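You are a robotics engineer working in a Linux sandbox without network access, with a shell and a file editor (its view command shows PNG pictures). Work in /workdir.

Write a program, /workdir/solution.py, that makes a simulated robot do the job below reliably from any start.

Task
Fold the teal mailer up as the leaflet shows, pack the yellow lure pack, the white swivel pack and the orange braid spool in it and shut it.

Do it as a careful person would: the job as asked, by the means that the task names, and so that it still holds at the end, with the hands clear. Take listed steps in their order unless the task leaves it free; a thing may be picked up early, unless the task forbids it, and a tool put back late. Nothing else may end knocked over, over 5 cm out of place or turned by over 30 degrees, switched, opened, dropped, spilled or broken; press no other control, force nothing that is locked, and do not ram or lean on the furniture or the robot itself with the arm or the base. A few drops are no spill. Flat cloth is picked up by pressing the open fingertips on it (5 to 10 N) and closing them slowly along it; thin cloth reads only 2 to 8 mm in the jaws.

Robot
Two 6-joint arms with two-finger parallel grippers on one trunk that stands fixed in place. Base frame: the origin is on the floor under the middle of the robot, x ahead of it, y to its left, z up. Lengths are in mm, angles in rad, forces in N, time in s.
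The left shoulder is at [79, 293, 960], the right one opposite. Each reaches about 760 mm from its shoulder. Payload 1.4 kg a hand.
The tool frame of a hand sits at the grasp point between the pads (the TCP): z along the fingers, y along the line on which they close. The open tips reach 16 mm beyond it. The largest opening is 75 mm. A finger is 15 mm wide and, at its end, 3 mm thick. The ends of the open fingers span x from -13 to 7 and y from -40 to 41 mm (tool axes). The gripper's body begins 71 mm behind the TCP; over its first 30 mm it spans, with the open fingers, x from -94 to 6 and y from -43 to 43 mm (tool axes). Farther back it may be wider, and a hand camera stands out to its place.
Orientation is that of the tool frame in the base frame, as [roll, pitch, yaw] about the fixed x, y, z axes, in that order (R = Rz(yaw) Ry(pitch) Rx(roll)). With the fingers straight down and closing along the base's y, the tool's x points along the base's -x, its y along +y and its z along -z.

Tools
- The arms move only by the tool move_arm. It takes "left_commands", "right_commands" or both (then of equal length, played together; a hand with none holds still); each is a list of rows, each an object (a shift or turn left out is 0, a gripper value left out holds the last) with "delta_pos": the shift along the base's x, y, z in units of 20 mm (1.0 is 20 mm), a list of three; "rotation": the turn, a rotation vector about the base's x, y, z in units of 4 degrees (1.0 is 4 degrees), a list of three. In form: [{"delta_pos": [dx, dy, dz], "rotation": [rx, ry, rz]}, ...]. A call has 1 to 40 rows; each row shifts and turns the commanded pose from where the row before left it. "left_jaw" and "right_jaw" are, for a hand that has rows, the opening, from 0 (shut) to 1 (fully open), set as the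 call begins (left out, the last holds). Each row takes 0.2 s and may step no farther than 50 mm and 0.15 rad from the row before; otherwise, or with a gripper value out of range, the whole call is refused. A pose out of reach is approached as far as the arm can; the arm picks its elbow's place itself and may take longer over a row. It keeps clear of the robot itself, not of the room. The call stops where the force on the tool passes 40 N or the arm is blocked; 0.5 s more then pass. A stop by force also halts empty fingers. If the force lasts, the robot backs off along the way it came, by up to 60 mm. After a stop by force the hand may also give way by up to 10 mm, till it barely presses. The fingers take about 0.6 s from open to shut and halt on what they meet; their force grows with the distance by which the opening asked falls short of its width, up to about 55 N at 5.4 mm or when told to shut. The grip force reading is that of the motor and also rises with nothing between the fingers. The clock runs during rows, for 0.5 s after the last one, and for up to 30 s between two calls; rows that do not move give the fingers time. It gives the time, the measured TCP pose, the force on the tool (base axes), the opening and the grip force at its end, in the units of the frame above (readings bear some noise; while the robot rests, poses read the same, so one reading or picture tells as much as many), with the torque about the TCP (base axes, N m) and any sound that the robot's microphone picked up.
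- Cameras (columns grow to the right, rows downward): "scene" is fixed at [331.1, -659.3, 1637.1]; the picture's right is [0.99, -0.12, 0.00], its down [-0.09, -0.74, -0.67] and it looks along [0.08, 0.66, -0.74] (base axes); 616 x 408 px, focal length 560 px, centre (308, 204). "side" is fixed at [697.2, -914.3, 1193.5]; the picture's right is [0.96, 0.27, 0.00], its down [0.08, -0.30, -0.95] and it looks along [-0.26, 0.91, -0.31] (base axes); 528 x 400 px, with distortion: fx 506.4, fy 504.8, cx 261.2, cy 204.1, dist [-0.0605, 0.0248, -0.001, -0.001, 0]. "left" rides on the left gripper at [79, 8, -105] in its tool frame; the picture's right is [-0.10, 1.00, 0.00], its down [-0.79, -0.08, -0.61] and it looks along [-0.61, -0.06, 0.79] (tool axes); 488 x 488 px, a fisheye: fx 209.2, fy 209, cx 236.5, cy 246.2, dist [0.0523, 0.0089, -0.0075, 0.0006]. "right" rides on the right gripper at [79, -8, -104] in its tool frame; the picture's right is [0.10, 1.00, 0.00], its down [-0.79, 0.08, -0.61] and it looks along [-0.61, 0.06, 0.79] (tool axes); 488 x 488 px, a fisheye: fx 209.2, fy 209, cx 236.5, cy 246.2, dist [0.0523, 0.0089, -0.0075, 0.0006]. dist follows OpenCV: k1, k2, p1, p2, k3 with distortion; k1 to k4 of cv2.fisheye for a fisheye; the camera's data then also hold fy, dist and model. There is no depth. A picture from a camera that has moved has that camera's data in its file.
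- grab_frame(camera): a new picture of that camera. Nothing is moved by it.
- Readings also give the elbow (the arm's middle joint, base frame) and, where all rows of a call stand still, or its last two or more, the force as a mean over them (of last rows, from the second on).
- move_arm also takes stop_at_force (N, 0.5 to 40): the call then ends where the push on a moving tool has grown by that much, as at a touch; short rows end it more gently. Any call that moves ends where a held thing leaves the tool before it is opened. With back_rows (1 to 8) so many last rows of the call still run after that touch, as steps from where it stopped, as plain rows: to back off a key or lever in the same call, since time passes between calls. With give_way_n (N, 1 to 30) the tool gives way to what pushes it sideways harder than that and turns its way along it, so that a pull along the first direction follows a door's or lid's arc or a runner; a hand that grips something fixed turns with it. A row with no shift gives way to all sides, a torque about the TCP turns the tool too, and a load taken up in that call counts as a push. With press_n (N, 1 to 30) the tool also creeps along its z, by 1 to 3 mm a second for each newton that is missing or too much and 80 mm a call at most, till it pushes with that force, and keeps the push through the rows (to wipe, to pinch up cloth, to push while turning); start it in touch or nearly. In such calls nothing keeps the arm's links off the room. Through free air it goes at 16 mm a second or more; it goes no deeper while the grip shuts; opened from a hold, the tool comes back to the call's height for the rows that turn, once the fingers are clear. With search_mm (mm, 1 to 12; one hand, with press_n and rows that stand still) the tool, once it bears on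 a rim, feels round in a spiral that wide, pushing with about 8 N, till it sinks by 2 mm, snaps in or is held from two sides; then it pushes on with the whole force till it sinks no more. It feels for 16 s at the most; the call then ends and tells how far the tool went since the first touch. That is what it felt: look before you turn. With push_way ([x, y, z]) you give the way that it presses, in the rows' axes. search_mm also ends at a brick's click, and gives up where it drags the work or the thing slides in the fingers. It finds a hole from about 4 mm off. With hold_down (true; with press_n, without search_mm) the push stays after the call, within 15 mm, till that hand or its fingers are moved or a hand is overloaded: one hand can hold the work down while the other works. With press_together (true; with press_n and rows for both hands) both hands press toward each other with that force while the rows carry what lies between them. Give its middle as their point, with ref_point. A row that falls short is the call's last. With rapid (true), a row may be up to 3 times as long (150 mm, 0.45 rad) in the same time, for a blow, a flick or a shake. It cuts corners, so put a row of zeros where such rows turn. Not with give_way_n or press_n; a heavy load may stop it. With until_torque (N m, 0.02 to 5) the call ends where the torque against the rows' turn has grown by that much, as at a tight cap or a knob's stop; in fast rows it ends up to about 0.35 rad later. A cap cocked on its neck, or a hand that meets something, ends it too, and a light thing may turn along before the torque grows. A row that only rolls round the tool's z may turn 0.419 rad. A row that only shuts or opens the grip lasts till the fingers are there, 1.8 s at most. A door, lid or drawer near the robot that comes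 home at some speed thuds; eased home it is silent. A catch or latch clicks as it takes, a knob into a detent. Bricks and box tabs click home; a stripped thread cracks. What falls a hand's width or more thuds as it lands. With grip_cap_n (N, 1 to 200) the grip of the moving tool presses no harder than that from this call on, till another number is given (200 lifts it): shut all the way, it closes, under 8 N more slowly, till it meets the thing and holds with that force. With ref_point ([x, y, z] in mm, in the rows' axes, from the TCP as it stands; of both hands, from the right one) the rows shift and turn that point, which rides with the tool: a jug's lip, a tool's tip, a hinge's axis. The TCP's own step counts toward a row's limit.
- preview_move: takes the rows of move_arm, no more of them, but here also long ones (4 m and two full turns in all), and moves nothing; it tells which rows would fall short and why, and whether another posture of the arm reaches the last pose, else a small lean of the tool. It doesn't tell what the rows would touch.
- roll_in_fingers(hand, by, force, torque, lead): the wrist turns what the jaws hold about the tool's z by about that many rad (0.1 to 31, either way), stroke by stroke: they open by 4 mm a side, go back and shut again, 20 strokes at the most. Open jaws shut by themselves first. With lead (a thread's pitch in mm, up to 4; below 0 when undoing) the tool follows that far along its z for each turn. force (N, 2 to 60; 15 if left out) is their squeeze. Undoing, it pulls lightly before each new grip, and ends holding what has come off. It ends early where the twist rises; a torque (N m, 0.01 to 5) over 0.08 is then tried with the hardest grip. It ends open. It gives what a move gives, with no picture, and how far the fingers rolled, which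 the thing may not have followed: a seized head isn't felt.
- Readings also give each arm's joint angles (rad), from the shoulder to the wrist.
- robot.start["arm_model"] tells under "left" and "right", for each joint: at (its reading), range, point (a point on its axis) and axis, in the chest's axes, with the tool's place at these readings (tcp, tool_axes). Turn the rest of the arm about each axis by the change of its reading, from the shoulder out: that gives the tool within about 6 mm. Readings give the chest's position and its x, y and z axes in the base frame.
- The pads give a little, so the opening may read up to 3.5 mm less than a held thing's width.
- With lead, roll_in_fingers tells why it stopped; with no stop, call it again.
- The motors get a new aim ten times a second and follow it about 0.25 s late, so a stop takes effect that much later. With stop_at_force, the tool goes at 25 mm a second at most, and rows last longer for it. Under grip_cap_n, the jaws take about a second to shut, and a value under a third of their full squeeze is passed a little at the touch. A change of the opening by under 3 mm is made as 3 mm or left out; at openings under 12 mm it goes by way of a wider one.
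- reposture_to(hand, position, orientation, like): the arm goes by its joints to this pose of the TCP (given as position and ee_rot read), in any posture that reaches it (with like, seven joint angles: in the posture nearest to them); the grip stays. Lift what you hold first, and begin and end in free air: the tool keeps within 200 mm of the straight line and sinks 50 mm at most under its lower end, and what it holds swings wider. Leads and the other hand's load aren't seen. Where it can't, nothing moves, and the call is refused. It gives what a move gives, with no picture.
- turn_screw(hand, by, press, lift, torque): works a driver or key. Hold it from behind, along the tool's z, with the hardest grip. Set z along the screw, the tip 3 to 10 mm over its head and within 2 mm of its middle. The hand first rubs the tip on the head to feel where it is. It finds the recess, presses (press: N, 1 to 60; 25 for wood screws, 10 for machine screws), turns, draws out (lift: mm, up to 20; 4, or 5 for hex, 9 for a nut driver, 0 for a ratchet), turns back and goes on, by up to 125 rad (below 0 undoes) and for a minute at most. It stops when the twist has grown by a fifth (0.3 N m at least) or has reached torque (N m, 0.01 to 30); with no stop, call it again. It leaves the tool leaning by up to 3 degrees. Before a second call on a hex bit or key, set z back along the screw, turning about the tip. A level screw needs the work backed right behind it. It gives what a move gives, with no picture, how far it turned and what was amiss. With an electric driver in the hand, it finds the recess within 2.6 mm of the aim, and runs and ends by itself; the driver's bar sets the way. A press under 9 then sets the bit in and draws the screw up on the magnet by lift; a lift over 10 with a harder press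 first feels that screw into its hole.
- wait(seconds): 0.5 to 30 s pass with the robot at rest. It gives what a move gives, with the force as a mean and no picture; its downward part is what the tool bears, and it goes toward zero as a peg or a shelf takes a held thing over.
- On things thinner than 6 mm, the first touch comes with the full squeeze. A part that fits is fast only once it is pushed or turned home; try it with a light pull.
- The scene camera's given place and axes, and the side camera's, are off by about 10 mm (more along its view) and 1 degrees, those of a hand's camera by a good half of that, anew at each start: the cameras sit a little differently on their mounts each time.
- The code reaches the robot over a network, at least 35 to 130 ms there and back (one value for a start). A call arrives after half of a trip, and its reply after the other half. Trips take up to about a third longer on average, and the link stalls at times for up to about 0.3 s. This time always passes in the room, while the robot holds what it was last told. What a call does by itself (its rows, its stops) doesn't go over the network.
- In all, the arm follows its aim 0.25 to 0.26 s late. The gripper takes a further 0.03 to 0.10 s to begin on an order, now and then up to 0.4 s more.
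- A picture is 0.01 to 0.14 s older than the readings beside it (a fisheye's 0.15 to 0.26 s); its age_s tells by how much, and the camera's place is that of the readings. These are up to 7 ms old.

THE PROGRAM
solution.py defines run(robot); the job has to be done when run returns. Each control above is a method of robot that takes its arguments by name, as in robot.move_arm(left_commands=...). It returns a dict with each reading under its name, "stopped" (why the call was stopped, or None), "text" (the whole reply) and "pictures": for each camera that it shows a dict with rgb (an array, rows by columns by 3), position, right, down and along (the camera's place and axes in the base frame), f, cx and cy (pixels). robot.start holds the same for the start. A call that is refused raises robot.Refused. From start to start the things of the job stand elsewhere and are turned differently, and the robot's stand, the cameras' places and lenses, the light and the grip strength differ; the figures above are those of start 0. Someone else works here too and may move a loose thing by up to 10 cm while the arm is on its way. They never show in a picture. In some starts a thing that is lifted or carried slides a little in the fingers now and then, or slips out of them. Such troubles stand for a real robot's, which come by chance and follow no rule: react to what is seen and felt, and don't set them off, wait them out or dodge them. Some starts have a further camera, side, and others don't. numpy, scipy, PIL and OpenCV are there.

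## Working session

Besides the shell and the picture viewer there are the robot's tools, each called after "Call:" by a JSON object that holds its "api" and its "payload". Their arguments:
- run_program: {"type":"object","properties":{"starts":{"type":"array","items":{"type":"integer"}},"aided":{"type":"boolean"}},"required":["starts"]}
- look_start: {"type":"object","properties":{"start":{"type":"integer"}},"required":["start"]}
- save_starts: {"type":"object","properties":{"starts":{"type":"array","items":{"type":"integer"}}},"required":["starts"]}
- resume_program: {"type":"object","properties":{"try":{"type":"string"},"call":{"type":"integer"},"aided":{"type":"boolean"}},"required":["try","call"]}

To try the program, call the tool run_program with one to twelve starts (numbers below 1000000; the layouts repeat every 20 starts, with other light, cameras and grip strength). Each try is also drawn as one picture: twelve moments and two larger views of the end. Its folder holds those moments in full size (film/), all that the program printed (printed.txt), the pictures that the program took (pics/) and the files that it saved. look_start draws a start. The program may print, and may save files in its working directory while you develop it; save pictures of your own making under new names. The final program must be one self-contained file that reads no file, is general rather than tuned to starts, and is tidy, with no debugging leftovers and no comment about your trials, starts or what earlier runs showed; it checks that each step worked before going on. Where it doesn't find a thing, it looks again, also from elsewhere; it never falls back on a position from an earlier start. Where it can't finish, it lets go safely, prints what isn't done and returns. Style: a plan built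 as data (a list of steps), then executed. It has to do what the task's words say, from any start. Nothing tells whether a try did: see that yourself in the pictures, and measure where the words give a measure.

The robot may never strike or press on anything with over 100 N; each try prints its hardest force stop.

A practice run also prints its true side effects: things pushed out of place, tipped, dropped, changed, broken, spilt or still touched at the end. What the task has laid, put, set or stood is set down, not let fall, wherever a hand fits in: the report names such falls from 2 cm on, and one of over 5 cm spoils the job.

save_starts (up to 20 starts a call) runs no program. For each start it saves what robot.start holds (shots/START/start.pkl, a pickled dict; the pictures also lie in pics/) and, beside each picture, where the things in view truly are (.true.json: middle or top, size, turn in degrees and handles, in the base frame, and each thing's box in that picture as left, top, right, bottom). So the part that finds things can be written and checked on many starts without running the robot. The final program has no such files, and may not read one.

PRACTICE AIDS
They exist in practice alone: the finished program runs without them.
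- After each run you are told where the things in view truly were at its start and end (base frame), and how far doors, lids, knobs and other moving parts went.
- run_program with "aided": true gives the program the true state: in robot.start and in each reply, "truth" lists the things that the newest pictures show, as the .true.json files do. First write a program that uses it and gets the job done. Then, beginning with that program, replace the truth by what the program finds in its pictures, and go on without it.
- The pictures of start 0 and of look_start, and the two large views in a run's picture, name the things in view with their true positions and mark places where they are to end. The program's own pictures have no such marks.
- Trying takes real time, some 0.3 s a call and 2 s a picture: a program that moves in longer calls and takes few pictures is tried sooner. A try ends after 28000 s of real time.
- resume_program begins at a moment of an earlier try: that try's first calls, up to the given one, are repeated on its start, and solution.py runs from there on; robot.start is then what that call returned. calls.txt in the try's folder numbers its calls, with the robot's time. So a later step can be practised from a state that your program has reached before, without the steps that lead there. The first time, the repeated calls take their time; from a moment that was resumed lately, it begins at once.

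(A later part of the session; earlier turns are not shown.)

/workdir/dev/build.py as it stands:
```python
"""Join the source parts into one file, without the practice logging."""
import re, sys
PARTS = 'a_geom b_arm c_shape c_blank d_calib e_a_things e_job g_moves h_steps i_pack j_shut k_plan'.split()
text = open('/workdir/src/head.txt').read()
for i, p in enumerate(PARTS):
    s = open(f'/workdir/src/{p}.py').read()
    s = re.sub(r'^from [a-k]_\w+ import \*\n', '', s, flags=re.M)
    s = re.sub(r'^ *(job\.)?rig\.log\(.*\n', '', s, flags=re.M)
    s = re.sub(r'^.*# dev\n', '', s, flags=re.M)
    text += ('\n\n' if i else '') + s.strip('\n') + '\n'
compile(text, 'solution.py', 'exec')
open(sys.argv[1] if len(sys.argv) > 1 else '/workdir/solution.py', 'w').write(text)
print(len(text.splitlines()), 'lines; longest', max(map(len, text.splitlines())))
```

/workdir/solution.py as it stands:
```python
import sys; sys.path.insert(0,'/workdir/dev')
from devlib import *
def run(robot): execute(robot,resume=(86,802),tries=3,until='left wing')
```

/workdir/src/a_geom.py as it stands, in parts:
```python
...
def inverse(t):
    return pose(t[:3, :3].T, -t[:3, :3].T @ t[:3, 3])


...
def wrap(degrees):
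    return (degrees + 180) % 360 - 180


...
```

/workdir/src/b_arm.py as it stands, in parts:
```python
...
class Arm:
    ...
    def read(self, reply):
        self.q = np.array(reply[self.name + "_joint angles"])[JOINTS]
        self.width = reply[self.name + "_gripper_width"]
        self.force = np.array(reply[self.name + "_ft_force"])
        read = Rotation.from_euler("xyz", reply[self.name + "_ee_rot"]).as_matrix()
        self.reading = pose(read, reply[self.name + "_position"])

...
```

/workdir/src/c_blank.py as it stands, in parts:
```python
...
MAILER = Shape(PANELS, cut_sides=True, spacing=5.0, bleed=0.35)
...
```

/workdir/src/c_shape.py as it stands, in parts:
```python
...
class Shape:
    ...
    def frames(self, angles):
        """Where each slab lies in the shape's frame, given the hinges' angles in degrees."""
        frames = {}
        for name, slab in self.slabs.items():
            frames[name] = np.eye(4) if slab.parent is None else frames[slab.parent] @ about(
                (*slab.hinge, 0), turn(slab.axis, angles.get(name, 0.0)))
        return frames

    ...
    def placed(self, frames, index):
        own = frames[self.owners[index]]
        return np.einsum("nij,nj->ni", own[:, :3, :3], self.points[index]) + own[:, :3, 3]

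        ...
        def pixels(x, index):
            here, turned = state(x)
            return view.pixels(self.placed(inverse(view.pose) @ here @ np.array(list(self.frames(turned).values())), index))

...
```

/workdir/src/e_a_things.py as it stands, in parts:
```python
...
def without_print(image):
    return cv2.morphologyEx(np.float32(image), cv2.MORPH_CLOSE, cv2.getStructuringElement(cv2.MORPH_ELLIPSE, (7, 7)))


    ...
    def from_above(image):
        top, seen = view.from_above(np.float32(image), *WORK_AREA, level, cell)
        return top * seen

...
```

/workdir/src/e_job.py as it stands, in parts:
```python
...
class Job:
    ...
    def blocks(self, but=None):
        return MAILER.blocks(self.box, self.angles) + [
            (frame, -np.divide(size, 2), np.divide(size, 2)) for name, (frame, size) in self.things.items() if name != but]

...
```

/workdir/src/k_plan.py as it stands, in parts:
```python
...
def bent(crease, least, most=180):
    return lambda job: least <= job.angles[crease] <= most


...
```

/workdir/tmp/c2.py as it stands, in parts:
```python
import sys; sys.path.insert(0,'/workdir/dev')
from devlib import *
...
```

Call:
{"api": "resume_program", "payload": {"try": "086_start161", "call": 802, "aided": true}}

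```text
start 161: the program ran to its end; ended at 1383 s after 75 calls; force stops 0; side effects: order front is still touched; picture: runs/087_start161/film.png
truly, at the start (base frame, mm): teal mailer middle [378.0, 196.0, 741.0], turned -65.0 degrees; yellow lure pack middle [463.0, -159.0, 762.0], turned -68.0 degrees; teal mailer inside top [382.0, 198.0, 743.0], turned -65.0 degrees; white swivel pack middle [337.0, -221.0, 761.0], turned -68.0 degrees; orange braid spool middle [392.0, -166.0, 761.0], turned -68.0 degrees; order board middle [400.0, -185.0, 746.0], turned -68.0 degrees; teal mailer front wall middle [303.0, 161.0, 741.0], turned to 0.0 degrees (shut 90.0, open 0.0); teal mailer right front ear middle [353.0, 58.0, 741.0], turned to -0.0 degrees (shut 90.0, open 0.0); teal mailer right outer wall middle [430.0, 85.0, 741.0], turned to -0.0 degrees (shut 90.0, open 0.0); teal mailer right wall top middle [444.0, 56.0, 741.0], turned to 0.0 degrees (shut 90.0, open 0.0); teal mailer right inner wall middle [458.0, 27.0, 741.0], turned to 0.0 degrees (shut 90.0, open 0.0); teal mailer left front ear middle [256.0, 264.0, 741.0], turned to -0.0 degrees (shut 90.0, open 0.0); teal mailer back wall middle [454.0, 231.0, 741.0], turned to -0.0 degrees (shut 90.0, open 0.0); teal mailer right back ear middle [500.0, 128.0, 741.0], turned to 0.0 degrees (shut 90.0, open 0.0); teal mailer left outer wall middle [326.0, 307.0, 741.0], turned to -0.0 degrees (shut 90.0, open 0.0); teal mailer left wall top middle [313.0, 336.0, 741.0], turned to 0.0 degrees (shut 90.0, open 0.0)
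truly, at the end (base frame, mm): teal mailer middle [409.0, 82.0, 742.0], turned -77.0 degrees; yellow lure pack middle [444.0, 82.0, 753.0], turned -76.0 degrees; teal mailer inside top [413.0, 83.0, 743.0], turned -77.0 degrees; white swivel pack middle [403.0, 44.0, 752.0], turned -76.0 degrees; orange braid spool middle [388.0, 109.0, 752.0], turned -58.0 degrees; teal mailer right front ear middle [401.0, -12.0, 769.0], turned to 89.5 degrees (shut 90.0, open 0.0); teal mailer front wall middle [357.0, 70.0, 770.0], turned to 89.3 degrees (shut 90.0, open 0.0); teal mailer right inner wall middle [429.0, -2.0, 772.0], turned to 96.5 degrees (shut 90.0, open 0.0); teal mailer right wall top middle [430.0, -5.0, 800.0], turned to 82.7 degrees (shut 90.0, open 0.0); teal mailer right outer wall middle [431.0, -8.0, 771.0], turned to 89.6 degrees (shut 90.0, open 0.0); teal mailer right back ear middle [460.0, 2.0, 769.0], turned to 89.5 degrees (shut 90.0, open 0.0); teal mailer right lid wing middle [464.0, 12.0, 854.0], turned to 90.7 degrees (shut 90.0, open 0.0); teal mailer back wall middle [462.0, 95.0, 771.0], turned to 89.7 degrees (shut 90.0, open 0.0); teal mailer lid middle [466.0, 96.0, 852.0], turned to -3.8 degrees (shut 90.0, open 0.0); teal mailer left front ear middle [359.0, 163.0, 769.0], turned to 89.5 degrees (shut 90.0, open 0.0); teal mailer left inner wall middle [389.0, 167.0, 771.0], turned to 89.9 degrees (shut 90.0, open 0.0)
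truly, parts that move: teal mailer front wall turns from 90 (shut) to 0 (open) degrees: 0 at the start, 0 to 138.8 on the way, 89.3 at the end; teal mailer right front ear turns from 90 (shut) to 0 (open) degrees: -0 at the start, -8.2 to 134.9 on the way, 89.5 at the end; teal mailer right outer wall turns from 90 (shut) to 0 (open) degrees: -0 at the start, -0.2 to 90.4 on the way, 89.6 at the end; teal mailer right wall top turns from 90 (shut) to 0 (open) degrees: 0 at the start, -0.1 to 95.9 on the way, 82.7 at the end; teal mailer right inner wall turns from 90 (shut) to 0 (open) degrees: 0 at the start, 0 to 110.2 on the way, 96.5 at the end; teal mailer left front ear turns from 90 (shut) to 0 (open) degrees: -0 at the start, -8.2 to 141.6 on the way, 89.5 at the end; teal mailer back wall turns from 90 (shut) to 0 (open) degrees: -0 at the start, -0 to 159.2 on the way, 89.7 at the end; teal mailer right back ear turns from 90 (shut) to 0 (open) degrees: 0 at the start, -72.7 to 131.2 on the way, 89.5 at the end
17:829  rw91 | 18:877  l-4 lw94 | 101 s
```

```bash
cd /workdir; grep "^\. \|^==" runs/087_start161/log.txt | cut -c1-120
```

```text
== fold the right wing in
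. 802 holds -56 51 32 2.5 box 406,118 5 f=90 b=90 l=-8 t=61 lfe=90 lbe=90 lo=90 lr=90 li=90 rfe=90 rbe=90 ro=90 rr=83 ri
. 805 see r fold_wing:57   e -4,0,-1 -1,0,-2 rr~91/83 ri~88/96 box 406,118 5 
. 807 12 r 43,-110,99 m -8,2,-8 w0 f 4,0,-1 box 405,117 4 z3 t2 f=91 rw=19
. 808 28 r 37,-108,100 m -7,1,-9 w0 f 3,-2,-2 box 405,117 4 z3 t2 rw=36
. 809 45 r 31,-104,100 m -7,0,-10 w0 f 3,-1,-3 box 405,117 4 z3 t2 rw=51
. 812 60 r 29,-102,102 m -2,-3,-9 w0 f 5,-2,-2 box 405,117 4 z3 t2 rw=56
. 814 75 r 29,-97,105 m 5,-6,-7 w0 f 2,-4,0 box 405,117 4 z3 t2 rw=61
. 815 86 r 31,-88,105 m 1,-3,-6 w16 f -2,-4,1 box 406,118 5 z2 t2 rw=99
. 816 88 r 35,-87,104 m -1,-1,-6 w33 f -2,-3,0 box 408,119 6 
. 817 90 r 40,-82,105 m -3,3,-3 w49 f -2,-1,1 box 408,119 6 rw=104
. 818 105 r 41,-78,104 m -2,0,-4 w49 f -2,-3,1 box 408,119 6 rw=111
. 819 122 r 41,-68,103 m -2,0,-5 w38 f -2,-2,1 box 408,119 6 f=90 rw=125
. 820 136 r 44,-63,103 m 0,-2,-5 w29 f -2,-3,0 box 408,119 6 rw=138
. 821 149 r 49,-57,103 m 1,-2,-5 w22 f -3,-3,1 box 408,119 6 rw=152
. 822 157 r 50,-54,103 m 0,0,-5 w18 f -1,-1,1 box 408,119 6 rw=159
. 823 held r 49,-53,103 m 0,1,-5 w18 f -1,-2,1 box 408,119 6 
. 829 see r fold_wing:75   e 0,-2,0 0,-1,-1 rr~91/83 ri~88/96 rw~90/91 box 407,118 5 rw=91
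== fold the left wing in
. 838 see r take_hold:192   e -3,-3,-1 -1,0,-2 rr~91/83 ri~88/96 box 408,85 15 
. 845 holds -56 -54 32 2.3 box 408,85 15 
. 849 see l hold_for:259   e -2,-6,-1 0,-1,-1 rr~91/83 ri~88/96 box 408,85 15 z1 t1 
. 849 holds -59 -50 32 2.3 box 408,85 15 z1 t1 
. 852 see l fold_wing:57   e -6,-11,0 0,-1,-2 rr~91/83 ri~88/96 box 408,85 15 z1 t1 
. 854 12 l 45,97,105 m -9,-1,-4 w0 f 3,1,-2 box 406,85 16 z3 t3 f=91 lw=19
. 855 28 l 39,95,104 m -7,-1,-6 w0 f 2,2,-1 box 406,85 16 z3 t3 lw=36
. 856 45 l 34,91,104 m -5,0,-6 w0 f 3,3,-1 box 406,85 16 z3 t3 lw=52
. 860 60 l 31,89,105 m -1,2,-5 w0 f 3,3,-2 box 406,85 16 z3 t3 lw=59
. 862 75 l 32,85,110 m 8,6,-2 w0 f 1,5,0 box 406,85 15 z3 t3 
. 863 86 l 38,82,109 m 12,6,-2 w16 f 0,3,0 box 410,83 13 z3 t2 lw=79
. 864 88 l 45,78,108 m 10,3,-2 w33 f 0,3,1 box 410,83 13 z2 t2 lw=95
. 865 90 l 49,76,107 m 6,2,-2 w48 f 0,2,0 box 410,83 13 z2 t2 lw=98
. 866 105 l 47,70,107 m 4,4,-2 w49 f 2,4,-1 box 410,83 13 z2 t2 l=1 lw=117
. 867 122 l 41,58,108 m 0,1,-1 w38 f 2,2,-1 box 410,82 13 f=89 l=-2 lw=130
. 868 136 l 42,51,108 m -1,1,-2 w29 f -1,2,1 box 410,82 13 lw=139
. 869 149 l 45,45,107 m 0,0,-2 w22 f -3,2,1 box 410,82 13 lw=152
. 870 157 l 48,42,107 m 0,0,-2 w16 f -2,2,0 box 410,82 13 lw=163
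. 871 held l 48,41,107 m 1,-2,-2 w18 f -2,1,0 box 410,82 13 lw=160
. 877 see l fold_wing:75   e -2,-7,-2 0,-1,0 lw~93/94 rr~91/83 ri~88/96 box 409,82 13 lw=94
```

```bash
cd /workdir; python dev/build.py; python dev/lint.py; wc -l solution.py; awk 'length>120{print FILENAME": "FNR": "length": "$0}' solution.py; cat src/head.txt; cat src/a_geom.py | head -120; cat src/d_calib.py
```

```text
2218 lines; longest 131
unused ['__init__', 'run']
undefined []
attrs never read []
local finger_tips {'count'}
[(1007, 'def without_print(image):'), (1034, 'count, labels, stats, middles = cv2.connectedComponentsWithStats(np.uint8(from_a'), (1040, 'image = without_print(colour * ramp(brightness / bright, 0.4, 0.9))'), (1051, 'fit = shape.fit(view, image if top_only else without_print(colour), place, {}, s'), (1060, 'image = without_print(colour_of(name, view)[0])'), (2205, 'print(f"Not yet done: {step.text}.")'), (2207, 'print(f"Trouble trying to {step.text}: {trouble}.")'), (2217, 'print("The hands are not clear.")'), (2218, 'print("Not done: " + "; ".join(step.text for step in plan) + "." if plan else "T')]
long [196, 663, 1034, 1159, 1781, 2140]
2218 solution.py
solution.py: 196: 121: FINGER = ((0, -5.5, 2.5), (-12, -17, 5), (-25, -30, 8), (-40, -44, 13), (-55, -64, 19), (-70, -105, 25), (-86, -105, 25))
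solution.py: 663: 124:             return view.pixels(self.placed(inverse(view.pose) @ here @ np.array(list(self.frames(turned).values())), index))
solution.py: 1034: 131:     count, labels, stats, middles = cv2.connectedComponentsWithStats(np.uint8(from_above(without_print(colour) * view.free) > 0.6))
solution.py: 1159: 123:             (frame, -np.divide(size, 2), np.divide(size, 2)) for name, (frame, size) in self.things.items() if name != but]
solution.py: 1781: 124:                 cost = abs(wrap(facing - liked)) / 90 + 1.5 * (size[1] < length) + max(3 - room, 0) - spare / 10 - lean / 16
solution.py: 2140: 124:     plan += [Step(f"fold the {hand} {wall} ear in", partial(fold_ear, hand=hand, wall=wall), bent(f"{hand} {wall} ear", 66))
"""Fold the teal mailer as its leaflet shows, pack the three things in it and shut it.

The flat blank first serves as a target from which the true geometry of arms and hand cameras
is learnt. The plan is then a list of steps. Each step begins with a picture, in which a hinged
model of the mailer is fitted, and is repeated until pictures, grip or sound show it done.
"""
import re
from collections import namedtuple
from functools import partial
from itertools import product

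import cv2
import numpy as np
from scipy.ndimage import map_coordinates
from scipy.optimize import least_squares
from scipy.sparse.csgraph import dijkstra
from scipy.spatial.distance import cdist
from scipy.spatial.transform import Rotation
from scipy.stats import qmc

HANDS = ("left", "right")
SIGN = {"left": 1, "right": -1}
OTHER = {"left": "right", "right": "left"}
X, Y, Z = np.eye(3)


class Trouble(Exception):
    """Something is not as a step needs it."""


# ---------------------------------------------------------------- geometry

def unit(v):
    v = np.asarray(v, float)
    return v / np.linalg.norm(v)


def skew(v):
    return np.array([[0, -v[2], v[1]], [v[2], 0, -v[0]], [-v[1], v[0], 0]], float)


def rotation(vector):
    angle = np.linalg.norm(vector)
    if angle < 1e-12:
        return np.eye(3)
    k = skew(vector) / angle
    return np.eye(3) + np.sin(angle) * k + (1 - np.cos(angle)) * k @ k


def turn(axis, degrees):
    return rotation(np.asarray(axis, float) * np.radians(degrees))


def rotvec(matrix):
    return Rotation.from_matrix(matrix).as_rotvec()


def pose(axes=None, place=(0, 0, 0)):
    t = np.eye(4)
    if axes is not None:
        t[:3, :3] = axes
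    t[:3, 3] = place
    return t


def small_pose(six):
    return pose(rotation(six[3:]), six[:3])


def inverse(t):
    return pose(t[:3, :3].T, -t[:3, :3].T @ t[:3, 3])


def apply(t, points):
    return np.asarray(points, float) @ t[:3, :3].T + t[:3, 3]


def about(point, axes):
    """The motion that turns by these axes about a point."""
    point = np.asarray(point, float)
    return pose(axes, point - axes @ point)


def gap(a, b):
    """Shift and turn from pose a to pose b, in the base's axes."""
    return np.r_[b[:3, 3] - a[:3, 3], rotvec(b[:3, :3] @ a[:3, :3].T)]


def length_in(step, mm, rad):
    """How many times a shift and turn exceeds these sizes."""
    return max(np.linalg.norm(step[:3]) / (mm + 1e-9), np.linalg.norm(step[3:]) / (rad + 1e-9))


def between(a, b, share):
    step = gap(a, b) * share
    return pose(rotation(step[3:]) @ a[:3, :3], a[:3, 3] + step[:3])


def aim(along, camera_side):
    """Tool axes with the fingers along one way and the camera toward another."""
    z = unit(along)
    x = unit(np.asarray(camera_side, float) - z * np.dot(camera_side, z))
    return np.c_[x, np.cross(z, x), z]


def heading(degrees):
    return turn(Z, degrees)[:, 0]


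def yaw_of(t):
    return np.degrees(np.arctan2(t[1, 0], t[0, 0]))


def wrap(degrees):
    return (degrees + 180) % 360 - 180


# ---------------------------------------------------------------- pictures

class View:
    """A hand camera's picture with its fisheye lens and the place that it was taken from."""

    def __init__(self, data):
        self.rgb = np.asarray(data["rgb"])
        self.focal = np.array([data["f"], data["fy"]])
        self.centre = np.array([data["cx"], data["cy"]]) - 0.5
from c_blank import *
# ---------------------------------------------------------------- calibration

OVERVIEWS = [pose(aim(-Z, -X), p) for p in ((390, 150, 900), (350, 0, 900), (350, 300, 900))]
SURVEY_PICTURES = 16
# How far joint zeros, the camera's mount and the arm's stand are apt to be off.
ARM_SPREAD = np.array([0.01] * 3 + [0.03, 0.03, 0.08] + [7] * 3 + [0.008] * 3 + [4] * 3 + [0.01] * 3)
POSE_NOISE = np.array([0.5] * 3 + [0.0018] * 3)
HAND_CORNERS = np.array([[0, 40, 0], [0, -40, 0], [-110, 60, -80], [-110, -60, -80], [95, 0, -120]])


def survey_postures(arm, blank, view):
    """Postures over the blank that see it well and together pin down every unknown."""
    low, high = np.array([[-50, -130, 80, -50, -45, -100], [130, 150, 130, 15, 45, 100]], float)
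    if arm.name == "right":
        low[1], high[1] = -200, 40
    found = []
    for *shift, outward, sideways, roll in low + (high - low) * qmc.Halton(6, scramble=False).random(300):
        place = blank[:3, 3] + shift
        dx, dy = place[:2] - arm.points[0, :2]
        target = pose(turn(Z, np.degrees(np.arctan2(dy, dx))) @ turn(Y, outward) @ turn(X, sideways)
                      @ turn(Z, roll) @ aim(-Z, -X), place)
        px = view.project(apply(blank, BLANK_POINTS), arm.camera(target))
        corners = apply(target, HAND_CORNERS)
        if ((view.inside(px) & (px[:, 1] < 270)).mean() < 0.6 or corners[:, 2].min() < TABLE + 55
                or corners[:, 0].min() < 210 or corners[:, 0].max() > 610):
            continue
        q = arm.solve(target, arm.seed(target), 0.15)
        if q is not None and q[2] < 2.2:
            tip, jac = arm.jacobian(q)
            rigid = np.block([[np.eye(3), -skew(tip[:3, 3] - arm.points[0])], [np.zeros((3, 3)), np.eye(3)]])
            rows = np.hstack([jac, np.kron(np.eye(2), tip[:3, :3]), rigid]) * ARM_SPREAD / POSE_NOISE[:, None]
            found.append((q, rows.T @ rows))
    known, chosen = np.eye(len(ARM_SPREAD)), []
    for _ in range(min(SURVEY_PICTURES, len(found))):
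        q, gain = found.pop(int(np.argmax([np.linalg.slogdet(known + g)[1] for _, g in found])))
        known += gain
        chosen.append(q)
    tour = [arm.wanted]
    while chosen:
        tour.append(chosen.pop(int(np.argmin([np.linalg.norm(q - tour[-1]) for q in chosen]))))
    return tour[1:]


def survey(rig, hand, blank):
    """Pictures of the flat blank from postures that exercise every joint."""
    arm, views = rig.arms[hand], []
    for q in survey_postures(arm, blank, rig.look(hand)):
        path = rig.swing(hand, arm.wanted, q)
        if min(apply(arm.tip(w), HAND_CORNERS)[:, 2].min() for w in path) > TABLE + 45:
            rig.play({hand: path}, {hand: OPENING})
            views.append(rig.look(hand))
    rig.travel(hand, PARK[hand])
    return views


def sight_blank(view):
    rough, share = find_blank(view)
    return fit_blank(view, inverse(rough) @ view.pose) if share > 0.3 else None


def solve_calibration(rig, views, cameras, blank):
    """Learn the arms' unknowns; returns the blank's pose and each picture's miss in mm."""
    sights = {h: [(v.joints, cameras[v]) for v in views[h] if cameras[v] is not None] for h in HANDS}
    if min(len(s) for s in sights.values()) < 4:
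        return blank, None
    tips = {h: finger_tips(views[h]) for h in HANDS}

    def pose_misses(hand, x, frame):
        arm = rig.arms[hand]
        arm.offsets, arm.mount = x[:6], small_pose(x[6:12])
        arm.stand = pose(place=x[12:15]) @ about(arm.points[0], rotation(x[15:]))
        back = inverse(arm.camera(np.eye(4)))
        return np.array([gap(arm.tip_at(q), frame @ camera @ back) for q, camera in sights[hand]])

    def unpack(x):
        frame = pose(place=[x[36], x[37], 0]) @ blank @ pose(turn(Z, x[38]))
        return frame, {h: pose_misses(h, x[18 * i:18 * i + 18], frame) for i, h in enumerate(HANDS)}

    def misses(scaled):
        found = unpack(scaled * spread)[1]
        parts = [scaled]
        for h, arm in rig.arms.items():
            parts.append((found[h] / POSE_NOISE * weights[h][:, None]).ravel())
            parts.append((views[h][0].project(TIP_MARKS, arm.camera(np.eye(4))) - tips[h]).ravel() / 0.3)
        return np.concatenate(parts)

    spread = np.r_[ARM_SPREAD, ARM_SPREAD, 50, 50, 10]
    scaled = np.zeros(len(spread))
    weights = {h: np.ones(len(sights[h])) for h in HANDS}
    for _ in range(6):
        now = misses(scaled)
        slopes = np.array([(misses(scaled + 1e-4 * e) - now) / 1e-4 for e in np.eye(len(scaled))])
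        scaled = scaled - np.linalg.lstsq(slopes.T, now, rcond=None)[0]
        frame, found = unpack(scaled * spread)
        weights = {h: 1 / np.sqrt(1 + ((f / POSE_NOISE) ** 2).mean(1) / 6) for h, f in found.items()}
    return frame, {h: np.linalg.norm(f[:, :3], axis=1) for h, f in found.items()}


def calibrate(rig):
    """Find the blank and use it as a target to learn how arms and cameras truly stand."""
    rig.travel("right", PARK["right"], OPENING)
    for overview in OVERVIEWS * 2:
        rig.travel("left", overview, OPENING)
        blank, share = find_blank(rig.look("left"))
        if share < 0.5:
            continue
        views = {h: survey(rig, h, blank) for h in HANDS}
        cameras = {view: sight_blank(view) for h in HANDS for view in views[h]}
        blank, _ = solve_calibration(rig, views, cameras, blank)
        cameras = {view: fit_blank(view, inverse(blank) @ arm.camera(arm.tip_at(view.joints)))
                   for h, arm in rig.arms.items() for view in views[h]}
        blank, errors = solve_calibration(rig, views, cameras, blank)
        print(blank[:3, 3].round(1), round(yaw_of(blank), 2), errors and {h: (len(e), float(e.mean().round(2)), float(e.max().round(2))) for h, e in errors.items()})  # dev
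        if errors and all((e < 3.0).sum() >= 10 for e in errors.values()):
            return blank
    raise Trouble("the flat mailer was not found")
```

```bash
cd /workdir; cat dev/build.py; sed -n 120,175p src/a_geom.py; sed -n 58,160p src/c_blank.py; cat src/e_a_things.py
```

```text
"""Join the source parts into one file, without the practice logging."""
import re, sys
PARTS = 'a_geom b_arm c_shape c_blank d_calib e_a_things e_job g_moves h_steps i_pack j_shut k_plan'.split()
text = open('/workdir/src/head.txt').read()
for i, p in enumerate(PARTS):
    s = open(f'/workdir/src/{p}.py').read()
    s = re.sub(r'^from [a-k]_\w+ import \*\n', '', s, flags=re.M)
    s = re.sub(r'^ *(job\.)?rig\.log\(.*\n', '', s, flags=re.M)
    s = re.sub(r'^.*# dev\n', '', s, flags=re.M)
    text += ('\n\n' if i else '') + s.strip('\n') + '\n'
compile(text, 'solution.py', 'exec')
open(sys.argv[1] if len(sys.argv) > 1 else '/workdir/solution.py', 'w').write(text)
print(len(text.splitlines()), 'lines; longest', max(map(len, text.splitlines())))
        self.centre = np.array([data["cx"], data["cy"]]) - 0.5
        self.dist = np.asarray(data["dist"], float)
        u, _, v = np.linalg.svd(np.c_[data["right"], data["down"], data["along"]])
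        self.pose = pose(u @ v, data["position"])
        self.tip = self.joints = None
        colour = self.rgb.astype(np.float32)
        red, green, blue = cv2.split(colour)
        self.tealness = (green + blue - 2 * red) / (red + green + blue + 30)
        self.teal_level = green + blue - red
        self.teal = np.clip((self.tealness - 0.08) / 0.27, 0, 1)
        self.free = self.inside(np.dstack(np.indices(self.rgb.shape[:2])[::-1]))

    def pixels(self, points):
        """Pixels of points given in the camera's own frame."""
        x, y, z = np.moveaxis(np.asarray(points, float), -1, 0)
        k = self.dist
        r = np.hypot(x, y) + 1e-9
        t = np.minimum(np.arctan2(r, z), 1.75)
        s = t * (1 + t**2 * (k[0] + t**2 * (k[1] + t**2 * (k[2] + t**2 * k[3])))) / r
        return np.stack([x * s, y * s], -1) * self.focal + self.centre

    def project(self, points, camera=None):
        return self.pixels(apply(inverse(self.pose if camera is None else camera), points))

    def inside(self, px, margin=3):
        h, w = self.rgb.shape[:2]
        ok = (px >= margin).all(-1) & (px[..., 0] < w - 1 - margin) & (px[..., 1] < h - 1 - margin)
        return ok & (np.linalg.norm(px - self.centre, axis=-1) < 1.16 * self.focal[0] - margin)

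    def clear(self, px):
        """Whether pixels lie in the picture and are not hidden by the robot."""
        px = np.clip(np.round(px), 0, len(self.free) - 1).astype(int)
        return self.free[px[..., 1], px[..., 0]]

    def hide(self, centres, radii):
        """Note the pixels that these balls cover."""
        local = apply(inverse(self.pose), centres)
        far = np.linalg.norm(local, axis=1)
        covered = np.zeros(self.free.shape, np.uint8)
        for i in np.nonzero((far > radii + 30) & (local[:, 2] > 0))[0]:
            size = 1.1 * self.focal[0] * np.arcsin(radii[i] / far[i]) + 4
            cv2.circle(covered, np.round(self.pixels(local[i])).astype(int), int(size), 1, -1)
        self.free &= covered == 0

    def from_above(self, image, low, high, height, cell):
        """The image laid onto a level plane, and where that plane is in view."""
        xs, ys = (np.arange(a, b, cell) for a, b in zip(low, high))
        grid = np.dstack([*np.meshgrid(xs, ys), np.full((len(ys), len(xs)), height)])
        px = self.project(grid).astype(np.float32)
        return cv2.remap(image, px[..., 0], px[..., 1], cv2.INTER_LINEAR), self.inside(px)


def sample(image, px):
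    return map_coordinates(image, [px[..., 1], px[..., 0]], order=1, mode="nearest")
def blank_edges():
    """Points along the flat blank's outline and their outward normals."""
    mask = blank_mask(0.5, 1200)
    points, normals = [], []
    for outline, *_ in PANELS.values():
        corners = np.array(outline, float)
        for a, b in zip(corners, np.roll(corners, -1, 0)):
            length = np.linalg.norm(b - a)
            along = (b - a) / length
            for p in a + np.arange(3, length - 2, 4)[:, None] * along:
                for n in (along[::-1] * [1, -1], along[::-1] * [-1, 1]):
                    col, row = np.round((p + np.arange(2, 10)[:, None] * n) / 0.5 + 600).astype(int).T
                    on_tab = abs(p[1]) > 210 and 17 < abs(p[0]) < 41
                    on_notch = p[0] < -110 and abs(p[1]) < 13
                    if not (mask[row, col].any() or on_tab or on_notch):
                        points.append([*p, CARD / 2])
                        normals.append([*n, 0])
    return np.array(points), np.array(normals)


BLANK_POINTS, BLANK_NORMALS = blank_edges()
TABLE_AREA = (100, -350), (800, 600)


def find_blank(view):
    """Rough pose of the flat blank and the share of it that was seen."""
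    cell, size = 5.0, 113
    low, high = np.subtract(TABLE_AREA[0], 280), np.add(TABLE_AREA[1], 280)
    teal, seen = view.from_above(view.tealness, low, high, TABLE + CARD, cell)
    votes = np.where(teal > 0.22, 1.0, np.where(teal < -0.12, -1.0, 0.0)).astype(np.float32) * seen
    best = (0.0, None)
    for yaw in range(-180, 180, 4):
        mask = blank_mask(cell, size, yaw)
        kernel = 2.0 * mask - cv2.dilate(mask, np.ones((7, 7), np.uint8))
        scores = cv2.matchTemplate(votes, kernel.astype(np.float32), cv2.TM_CCORR)
        _, score, _, at = cv2.minMaxLoc(scores)
        if score / mask.sum() > best[0]:
            place = low + (np.array(at) + size // 2) * cell
            best = score / mask.sum(), pose(turn(Z, yaw), [*place, TABLE + CARD / 2])
    return best[1], best[0]


def edge_normals(view, camera, points, outward):
    """Pixels of outline points, and the outline's outward direction there."""
    px = view.project(points, camera)
    along = view.project(points + np.cross(Z, outward), camera) - px
    normal = along[:, ::-1] * [1, -1] / (np.linalg.norm(along, axis=1, keepdims=True) + 1e-9)
    sign = np.sign(((view.project(points + outward, camera) - px) * normal).sum(1))
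    return px, normal * sign[:, None]


def fit_blank(view, camera, reaches=(24, 12, 6, 3, 2)):
    """The camera's pose in the flat blank's frame, from the outline; None if it is not found."""
    for reach in reaches:
        px, normal = edge_normals(view, camera, BLANK_POINTS, BLANK_NORMALS)
        shifts = np.arange(-reach, reach + 0.01, 0.25 if reach < 5 else 1.0)
        line = px[:, None] + normal[:, None] * shifts[:, None]
        out = normal[:, None]
        rise = sample(view.teal_level, line - out) - sample(view.teal_level, line + out)
        rise *= (sample(view.tealness, line - 2 * out) > 0.15) & view.inside(line)
        rise *= sample(view.tealness, line + 2.5 * out) < -0.08
        ok = rise.max(1) > 25
        if ok.sum() < 90:
            return None
        peak = np.maximum(rise[ok] - 0.7 * rise[ok].max(1, keepdims=True), 0)
        peak *= np.abs(shifts - shifts[rise[ok].argmax(1)][:, None]) < 2
        found = px[ok] + normal[ok] * ((peak * shifts).sum(1) / peak.sum(1))[:, None]

        def misses(x):
            moved = view.project(BLANK_POINTS[ok], camera @ small_pose(x))
            return ((moved - found) * normal[ok]).sum(1)

        fit = least_squares(misses, np.zeros(6), loss="cauchy", f_scale=max(0.4, reach / 6),
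                            x_scale=[1, 1, 1, 0.01, 0.01, 0.01])
        camera = camera @ small_pose(fit.x)
    good = np.abs(fit.fun) < 0.8
    return camera if good.sum() > 90 and good.mean() > 0.75 else None


def finger_tips(views):
    """Pixels of the two open fingertips, from pictures with changing backgrounds."""
    stack = np.array([v.rgb for v in views], np.float32)
    colour = stack.max(-1) - stack.min(-1)
    ground = np.sort(colour + 0.5 * stack.mean(-1), axis=0)[len(views) // 2:].mean(0)
    tips = []
    for guess in views[0].project(apply(views[0].tip, TIP_MARKS)):
        x0, y0 = np.round(guess).astype(int) - [22, 22]
        patch = cv2.resize(ground[y0:y0 + 56, x0:x0 + 45], None, fx=4, fy=4, interpolation=cv2.INTER_CUBIC)
        dark = patch < (np.percentile(patch, 3) + np.percentile(patch, 60)) / 2
        count, labels, stats, _ = cv2.connectedComponentsWithStats(dark.astype(np.uint8))
        rows, cols = np.nonzero(labels == 1 + stats[1:, cv2.CC_STAT_AREA].argmax())
        end = rows < rows.min() + 12
        tips.append((np.array([cols[end].mean(), rows[end].mean()]) - 1.5) / 4 + [x0, y0])
    return np.array(tips)


TIP_MARKS = np.array([[6.5, -38.5, -3.6], [6.5, 38.5, -3.6]])
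from d_calib import *
# ---------------------------------------------------------------- the things to pack

LURE, SWIVELS, SPOOL = "yellow lure pack", "white swivel pack", "orange braid spool"
SIZES = {LURE: (105, 36, 20), SWIVELS: (56, 40, 18), SPOOL: (54, 54, 18)}
Thing = namedtuple("Thing", "pose size")
WORK_AREA = (200, -520), (630, 520)


def ramp(values, low, high):
    return np.clip((values - low) / (high - low), 0, 1)


def colour_of(name, view, glare=False):
    """How much each pixel has the named thing's colour, which glare makes paler, and how bright it is."""
    red, green, blue = cv2.split(view.rgb.astype(np.float32))
    total, least, most = red + green + blue + 30, np.minimum(red, blue), np.maximum(red, green)
    if name == LURE:
        yellow = (np.minimum(red, green) - blue) / total * (green > 0.62 * red) * (red > 0.9 * green)
        return ramp(yellow + 0.05 * glare, 0.12, 0.22), most
    if name == SWIVELS:
        return ramp(least / (most + 10) - 0.15 * glare, 0.6, 0.78) * ramp(most, 60, 100), most
    return ramp((red - green) / total * (1 + 0.8 * glare), 0.125, 0.2), most


def without_print(image):
    return cv2.morphologyEx(np.float32(image), cv2.MORPH_CLOSE, cv2.getStructuringElement(cv2.MORPH_ELLIPSE, (7, 7)))


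def shape_of(size, top_only=False):
    length, width, height = np.divide(size, 2)
    outline = [(length, width), (-length, width), (-length, -width), (length, -width)]
    if length == width:
        outline = [1.005 * length * heading(a)[:2] for a in range(0, 360, 15)]
    heights = (height - 0.01 if top_only else -height, height)
    return Shape({"body": Slab(outline, heights=heights)}, cut_sides=False, spacing=4.0, bleed=0.0)


def corners_of(thing):
    return apply(thing.pose, shape_of(thing.size).points)


def sight_thing(view, name, glare):
    """The named thing, lying flat or on its long side below the camera, by its bright top or its outline; or None."""
    colour, brightness = colour_of(name, view, glare)
    length, width, height = SIZES[name]
    cell, level = 2.0, TABLE + 25

    def from_above(image):
        top, seen = view.from_above(np.float32(image), *WORK_AREA, level, cell)
        return top * seen

    count, labels, stats, middles = cv2.connectedComponentsWithStats(np.uint8(from_above(without_print(colour) * view.free) > 0.6))
    aside = np.linalg.norm(WORK_AREA[0] + middles * cell - view.pose[:2, 3], axis=1) / (view.pose[2, 3] - level)
    areas = stats[:, cv2.CC_STAT_AREA] * cell**2 / (length * width)
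    found = []
    for label in [i for i in range(1, count) if 0.3 < areas[i] < 3.5 and aside[i] < 1.7]:
        bright = np.percentile(from_above(brightness)[labels == label], 85)
        image = without_print(colour * ramp(brightness / bright, 0.4, 0.9))
        top = np.uint8((labels == label) & (from_above(image) > 0.6))
        middle, sides, yaw = cv2.minAreaRect(cv2.findNonZero(top if top.any() else np.uint8(labels == label)))
        yaw += 90 * (sides[0] < sides[1])
        ways = [((length, width, height), True, 0.1)]
        if length != width:
            ways += [((length, height, width), True, 0.0), ((length, width, height), False, -0.1)]
        for size, top_only, bonus in ways:
            place = pose(turn(Z, yaw), [*(WORK_AREA[0] + np.multiply(middle, cell)), level - size[2] / 2])
            spread = 12, 12, 12, 0.02, 0.02, 0.25 if length != width else 0.001
            shape = shape_of(size, top_only)
            fit = shape.fit(view, image if top_only else without_print(colour), place, {}, spread, {})
            score = fit.count / len(shape.points) * (1 if top_only else 2) + bonus
            if fit.share > 0.7 and score > 0.6 and -12 < fit.pose[2, 3] - size[2] / 2 - TABLE < 32:
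                found.append((score, Thing(fit.pose, size)))
    return max(found, key=lambda f: f[0])[1] if found else None


def sight_held(view, name, thing):
    """Where a thing is between the fingers, in which it may have slid or tipped; its x lies along the pads."""
    image = without_print(colour_of(name, view)[0])
    fit = shape_of(thing.size).fit(view, image, thing.pose, {}, (8, 1, 4, 0.02, 0.12, 0.02), {}, (16, 8, 4, 2))
    return fit.pose if fit.share > 0.55 else thing.pose
```

```bash
cd /workdir; grep -n "return view.pixels(self.placed" -B4 -A3 src/c_shape.py; python - <<'E'
import sys,re; sys.path.insert(0,'/workdir/dev'); from sub import sub
sub('b_arm.py',"(-55, -64, 19), (-70, -105, 25), (-86, -105, 25))","(-55, -64, 19),\n          (-70, -105, 25), (-86, -105, 25))")
sub('c_blank.py',"count, labels, stats, _ = cv2.connectedComponentsWithStats(dark","_, labels, stats, _ = cv2.connectedComponentsWithStats(dark")
sub('c_blank.py',"\n\nTIP_MARKS = np.array([[6.5, -38.5, -3.6], [6.5, 38.5, -3.6]])\n","")
sub('c_blank.py',"TABLE_AREA = (100, -350), (800, 600)\n","TABLE_AREA = (100, -350), (800, 600)\nTIP_MARKS = np.array([[6.5, -38.5, -3.6], [6.5, 38.5, -3.6]])      # the open fingertips, in the tip's frame\n")
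sub('e_a_things.py',"    count, labels, stats, middles = cv2.connectedComponentsWithStats(np.uint8(from_above(without_print(colour) * view.free) > 0.6))",
"    patches = np.uint8(from_above(without_print(colour) * view.free) > 0.6)\n    count, labels, stats, middles = cv2.connectedComponentsWithStats(patches)")
sub('e_job.py',"""        return MAILER.blocks(self.box, self.angles) + [
            (frame, -np.divide(size, 2), np.divide(size, 2)) for name, (frame, size) in self.things.items() if name != but]""",
"""        return MAILER.blocks(self.box, self.angles) + [(frame, -np.divide(size, 2), np.divide(size, 2))
                                                       for name, (frame, size) in self.things.items() if name != but]""")
sub('i_pack.py',"""                cost = abs(wrap(facing - liked)) / 90 + 1.5 * (size[1] < length) + max(3 - room, 0) - spare / 10 - lean / 16
""","""                cost = (abs(wrap(facing - liked)) / 90 + 1.5 * (size[1] < length) + max(3 - room, 0)
                        - spare / 10 - lean / 16)
""")
sub('k_plan.py',"""partial(fold_ear, hand=hand, wall=wall), bent(f"{hand} {wall} ear", 66))
             for hand""","""partial(fold_ear, hand=hand, wall=wall),
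                  bent(f"{hand} {wall} ear", 66)) for hand""")
E
sed -n 46,156p src/c_shape.py
```

```text
107-            return place @ small_pose(x[:6]), {**angles, **{n: angles[n] + d for n, d in zip(slack, x[6:])}}
108-
109-        def pixels(x, index):
110-            here, turned = state(x)
111:            return view.pixels(self.placed(inverse(view.pose) @ here @ np.array(list(self.frames(turned).values())), index))
112-
113-        for reach in reaches:
114-            index, px, normal, shifts, drop = self.drops(view, image, *state(x), reach, among)

    def blocks(self, place, angles):
        """The slabs as blocks: frame, least and greatest corner."""
        return [(place @ frame, (*np.min(s.outline, 0), s.heights[0]), (*np.max(s.outline, 0), s.heights[1]))
                for s, frame in zip(self.slabs.values(), self.frames(angles).values())]

    def cast(self, frames, rays):
        """For rays from the frames' origin: how far they get, and whether they meet the colour."""
        normals = np.einsum("kij,kmj->mki", frames[:, :3, :3], self.planes[..., :3])
        offsets = np.float32(self.planes[..., 3].T + (normals * frames[:, :3, 3]).sum(-1))[..., None]
        slopes = np.float32(normals) @ np.float32(rays.T) + np.float32(1e-9)
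        enter = np.where(slopes < 0, offsets / slopes, -np.inf)
        near, far = enter.max(0), np.where(slopes > 0, offsets / slopes, np.inf).min(0)
        near[(near > far) | (near < 0)] = np.inf
        first, each = near.argmin(0), np.arange(len(rays))
        return near[first, each], np.isfinite(near[first, each]) & self.coloured[first, enter[:, first, each].argmax(0)]

    def borders(self, view, place, angles, among=None):
        """Edge points where the colour ends as seen in the view: their numbers and outward ways."""
        frames = inverse(view.pose) @ place @ np.array(list(self.frames(angles).values()))
        index = np.nonzero(np.ones(len(self.owners)) if among is None else among[self.owners])[0]
        points = self.placed(frames, index)
        across = np.cross(points, np.einsum("nij,nj->ni", frames[self.owners[index], :3, :3], self.ways[index]))
        across *= (np.linalg.norm(points, axis=1) / (np.linalg.norm(across, axis=1) + 1e-9) / view.focal[0])[:, None]
        keep = np.nonzero(view.clear(view.pixels(points)))[0]
        (a, here), (b, there) = (self.cast(frames, points[keep] + s * across[keep]) for s in (-0.2, 0.2))
        across[keep[there]] *= -1
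        keep = keep[(here != there) & (np.minimum(a, b) > 0.985)]
        here, there = (self.cast(frames, points[keep] + s * across[keep])[1] for s in (-1.3, 1.3))
        keep = keep[here & ~there]
        return index[keep], across[keep]

    def placed(self, frames, index):
        own = frames[self.owners[index]]
        return np.einsum("nij,nj->ni", own[:, :3, :3], self.points[index]) + own[:, :3, 3]

    def drops(self, view, image, place, angles, reach, among=None):
        """For each border point: how the colour drops along a short line across the border."""
        index, outward = self.borders(view, place, angles, among)
        points = self.placed(inverse(view.pose) @ place @ np.array(list(self.frames(angles).values())), index)
        px = view.pixels(points)
        normal = view.pixels(points + outward) - px
        normal = (normal / np.linalg.norm(normal, axis=1, keepdims=True))[:, None]
        shifts = np.linspace(-reach, reach, 2 * int(min(2 * reach, max(reach, 8))) + 1)
        line = px[:, None] + normal * shifts[:, None]
        drop = (sample(image, line - 1.2 * normal) - sample(image, line + 1.2 * normal)) * view.clear(line)
        return index, px, normal[:, 0], shifts, drop

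    def support(self, view, image, place, angles, reach, among=None):
        """How many border points the picture bears out, less those that it does not."""
        *_, shifts, drop = self.drops(view, image, place, angles, reach, among)
        found = np.clip(drop / 0.5, 0, 1) * (1 - 0.4 * (shifts / reach) ** 2)
        return (found.max(1) - 0.4).sum()

    def fit(self, view, image, place, angles, spread, slack, reaches=(12, 6, 3, 2), among=None):
        """Move the shape, by about `spread` (mm and rad, own axes), and its hinges, by about
        `slack` (degrees), onto the borders that the picture shows."""
        prior = np.r_[spread, list(slack.values())]
        x = np.zeros(len(prior))

        def state(x):
            return place @ small_pose(x[:6]), {**angles, **{n: angles[n] + d for n, d in zip(slack, x[6:])}}

        def pixels(x, index):
            here, turned = state(x)
            return view.pixels(self.placed(inverse(view.pose) @ here @ np.array(list(self.frames(turned).values())), index))

        for reach in reaches:
            index, px, normal, shifts, drop = self.drops(view, image, *state(x), reach, among)
            if (drop.max(1, initial=0) > 0.25).sum() < 6:
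                return Fit(place, angles, 0.0, 0)
            best = (np.minimum(drop, 0.6) * (1 - 0.5 * np.abs(shifts) / reach) + 0.1 * drop).argmax(1)
            peak = np.maximum(drop - 0.5 * drop[np.arange(len(best)), best][:, None], 0)
            peak *= np.abs(shifts - shifts[best][:, None]) < 2.6
            ok = drop[np.arange(len(best)), best] > 0.25
            index, normal = index[ok], normal[ok]
            misses = (peak[ok] * shifts).sum(1) / peak[ok].sum(1) + self.bleed
            slopes = np.array([((pixels(x + 1e-3 * e * prior, index) - px[ok]) * normal).sum(1) / 1e-3
                               for e in np.eye(len(x))]).T
            step, scale = np.zeros(len(x)), max(0.7, reach / 5)
            for widen in (4, 3, 2, 1.5, 1, 1, 1):
                weights = 1 / (1 + ((misses - slopes @ step) / (scale * widen)) ** 2) ** 1.5 / (2.5 * scale) ** 2
                known = (slopes.T * weights) @ slopes + np.eye(len(x))
                step = np.linalg.solve(known, slopes.T @ (weights * misses) - x / prior)
            x = x + step * prior
        good = (np.abs(misses - slopes @ step) < 1.5).sum()
        return Fit(*state(x), good / len(ok), good)

    def scan(self, view, image, place, angles, names, choices):
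        """The support for each angle that some hinges, turning alike, might have."""
        among = self.moves[:, self.names.index(names[0])]
        return np.array([self.support(view, image, place, {**angles, **dict.fromkeys(names, a)}, 3, among)
                         for a in choices])

    def search(self, view, image, place, angles, far, cell, turns, among=None):
        """Places on the table, the best first, where the shape's borders match the picture."""
        index, outward = self.borders(view, place, angles, among)
        points = self.placed(inverse(view.pose) @ place @ np.array(list(self.frames(angles).values())), index)
        outward *= 0.8 * cell / np.linalg.norm(outward, axis=1, keepdims=True)
        pairs = apply(view.pose, [points - outward, points + outward])[:, ::1 + len(index) // 150]
        steps = np.arange(-far, far + 1, cell)
        shifts = np.array([(x, y, 0) for x in steps for y in steps])
        found = []
        for yaw in turns:
            turned = about(place[:3, 3], turn(Z, yaw))
            px = view.project(apply(turned, pairs) + shifts[:, None, None])
            inner, outer = np.moveaxis(sample(image, px), 1, 0)
            scores = ((inner * (1.3 - outer) - 0.3) * view.clear(px).all(1)).sum(1)
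            scores -= 0.1 * np.linalg.norm(shifts, axis=1) / cell
            found += [(scores[i], pose(place=shifts[i]) @ turned @ place) for i in np.argsort(-scores)[:2]]
        return [place for _, place in sorted(found, key=lambda f: -f[0])]
```

```bash
cd /workdir; python - <<'E'
import sys,re; sys.path.insert(0,'/workdir/dev'); from sub import sub
sub('c_shape.py',"""            return view.pixels(self.placed(inverse(view.pose) @ here @ np.array(list(self.frames(turned).values())), index))
""","""            return view.pixels(self.placed(self.seen_in(view, here, turned), index))
""")
s=open('src/c_shape.py').read()
print(s.count("inverse(view.pose) @ place @ np.array(list(self.frames(angles).values()))"))
s=s.replace("inverse(view.pose) @ place @ np.array(list(self.frames(angles).values()))","self.seen_in(view, place, angles)")
s=s.replace('''    def blocks(self, place, angles):''','''    def seen_in(self, view, place, angles):
        """The slabs' frames in a camera's frame."""
        return inverse(view.pose) @ place @ np.array(list(self.frames(angles).values()))

    def blocks(self, place, angles):''')
open('src/c_shape.py','w').write(s)
E
python dev/build.py; python dev/lint.py | cut -c1-150; grep -n "i3(\|\.log(\|truth\|open(" solution.py; cp solution.py tmp/built_a.py
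```

```text
3
2223 lines; longest 120
unused ['__init__', 'run']
undefined []
attrs never read []
[(1010, 'def without_print(image):'), (1037, 'patches = np.uint8(from_above(without_print(colour) * view.free) > 0.6)'), (1044, 'image = without_print
long []
```

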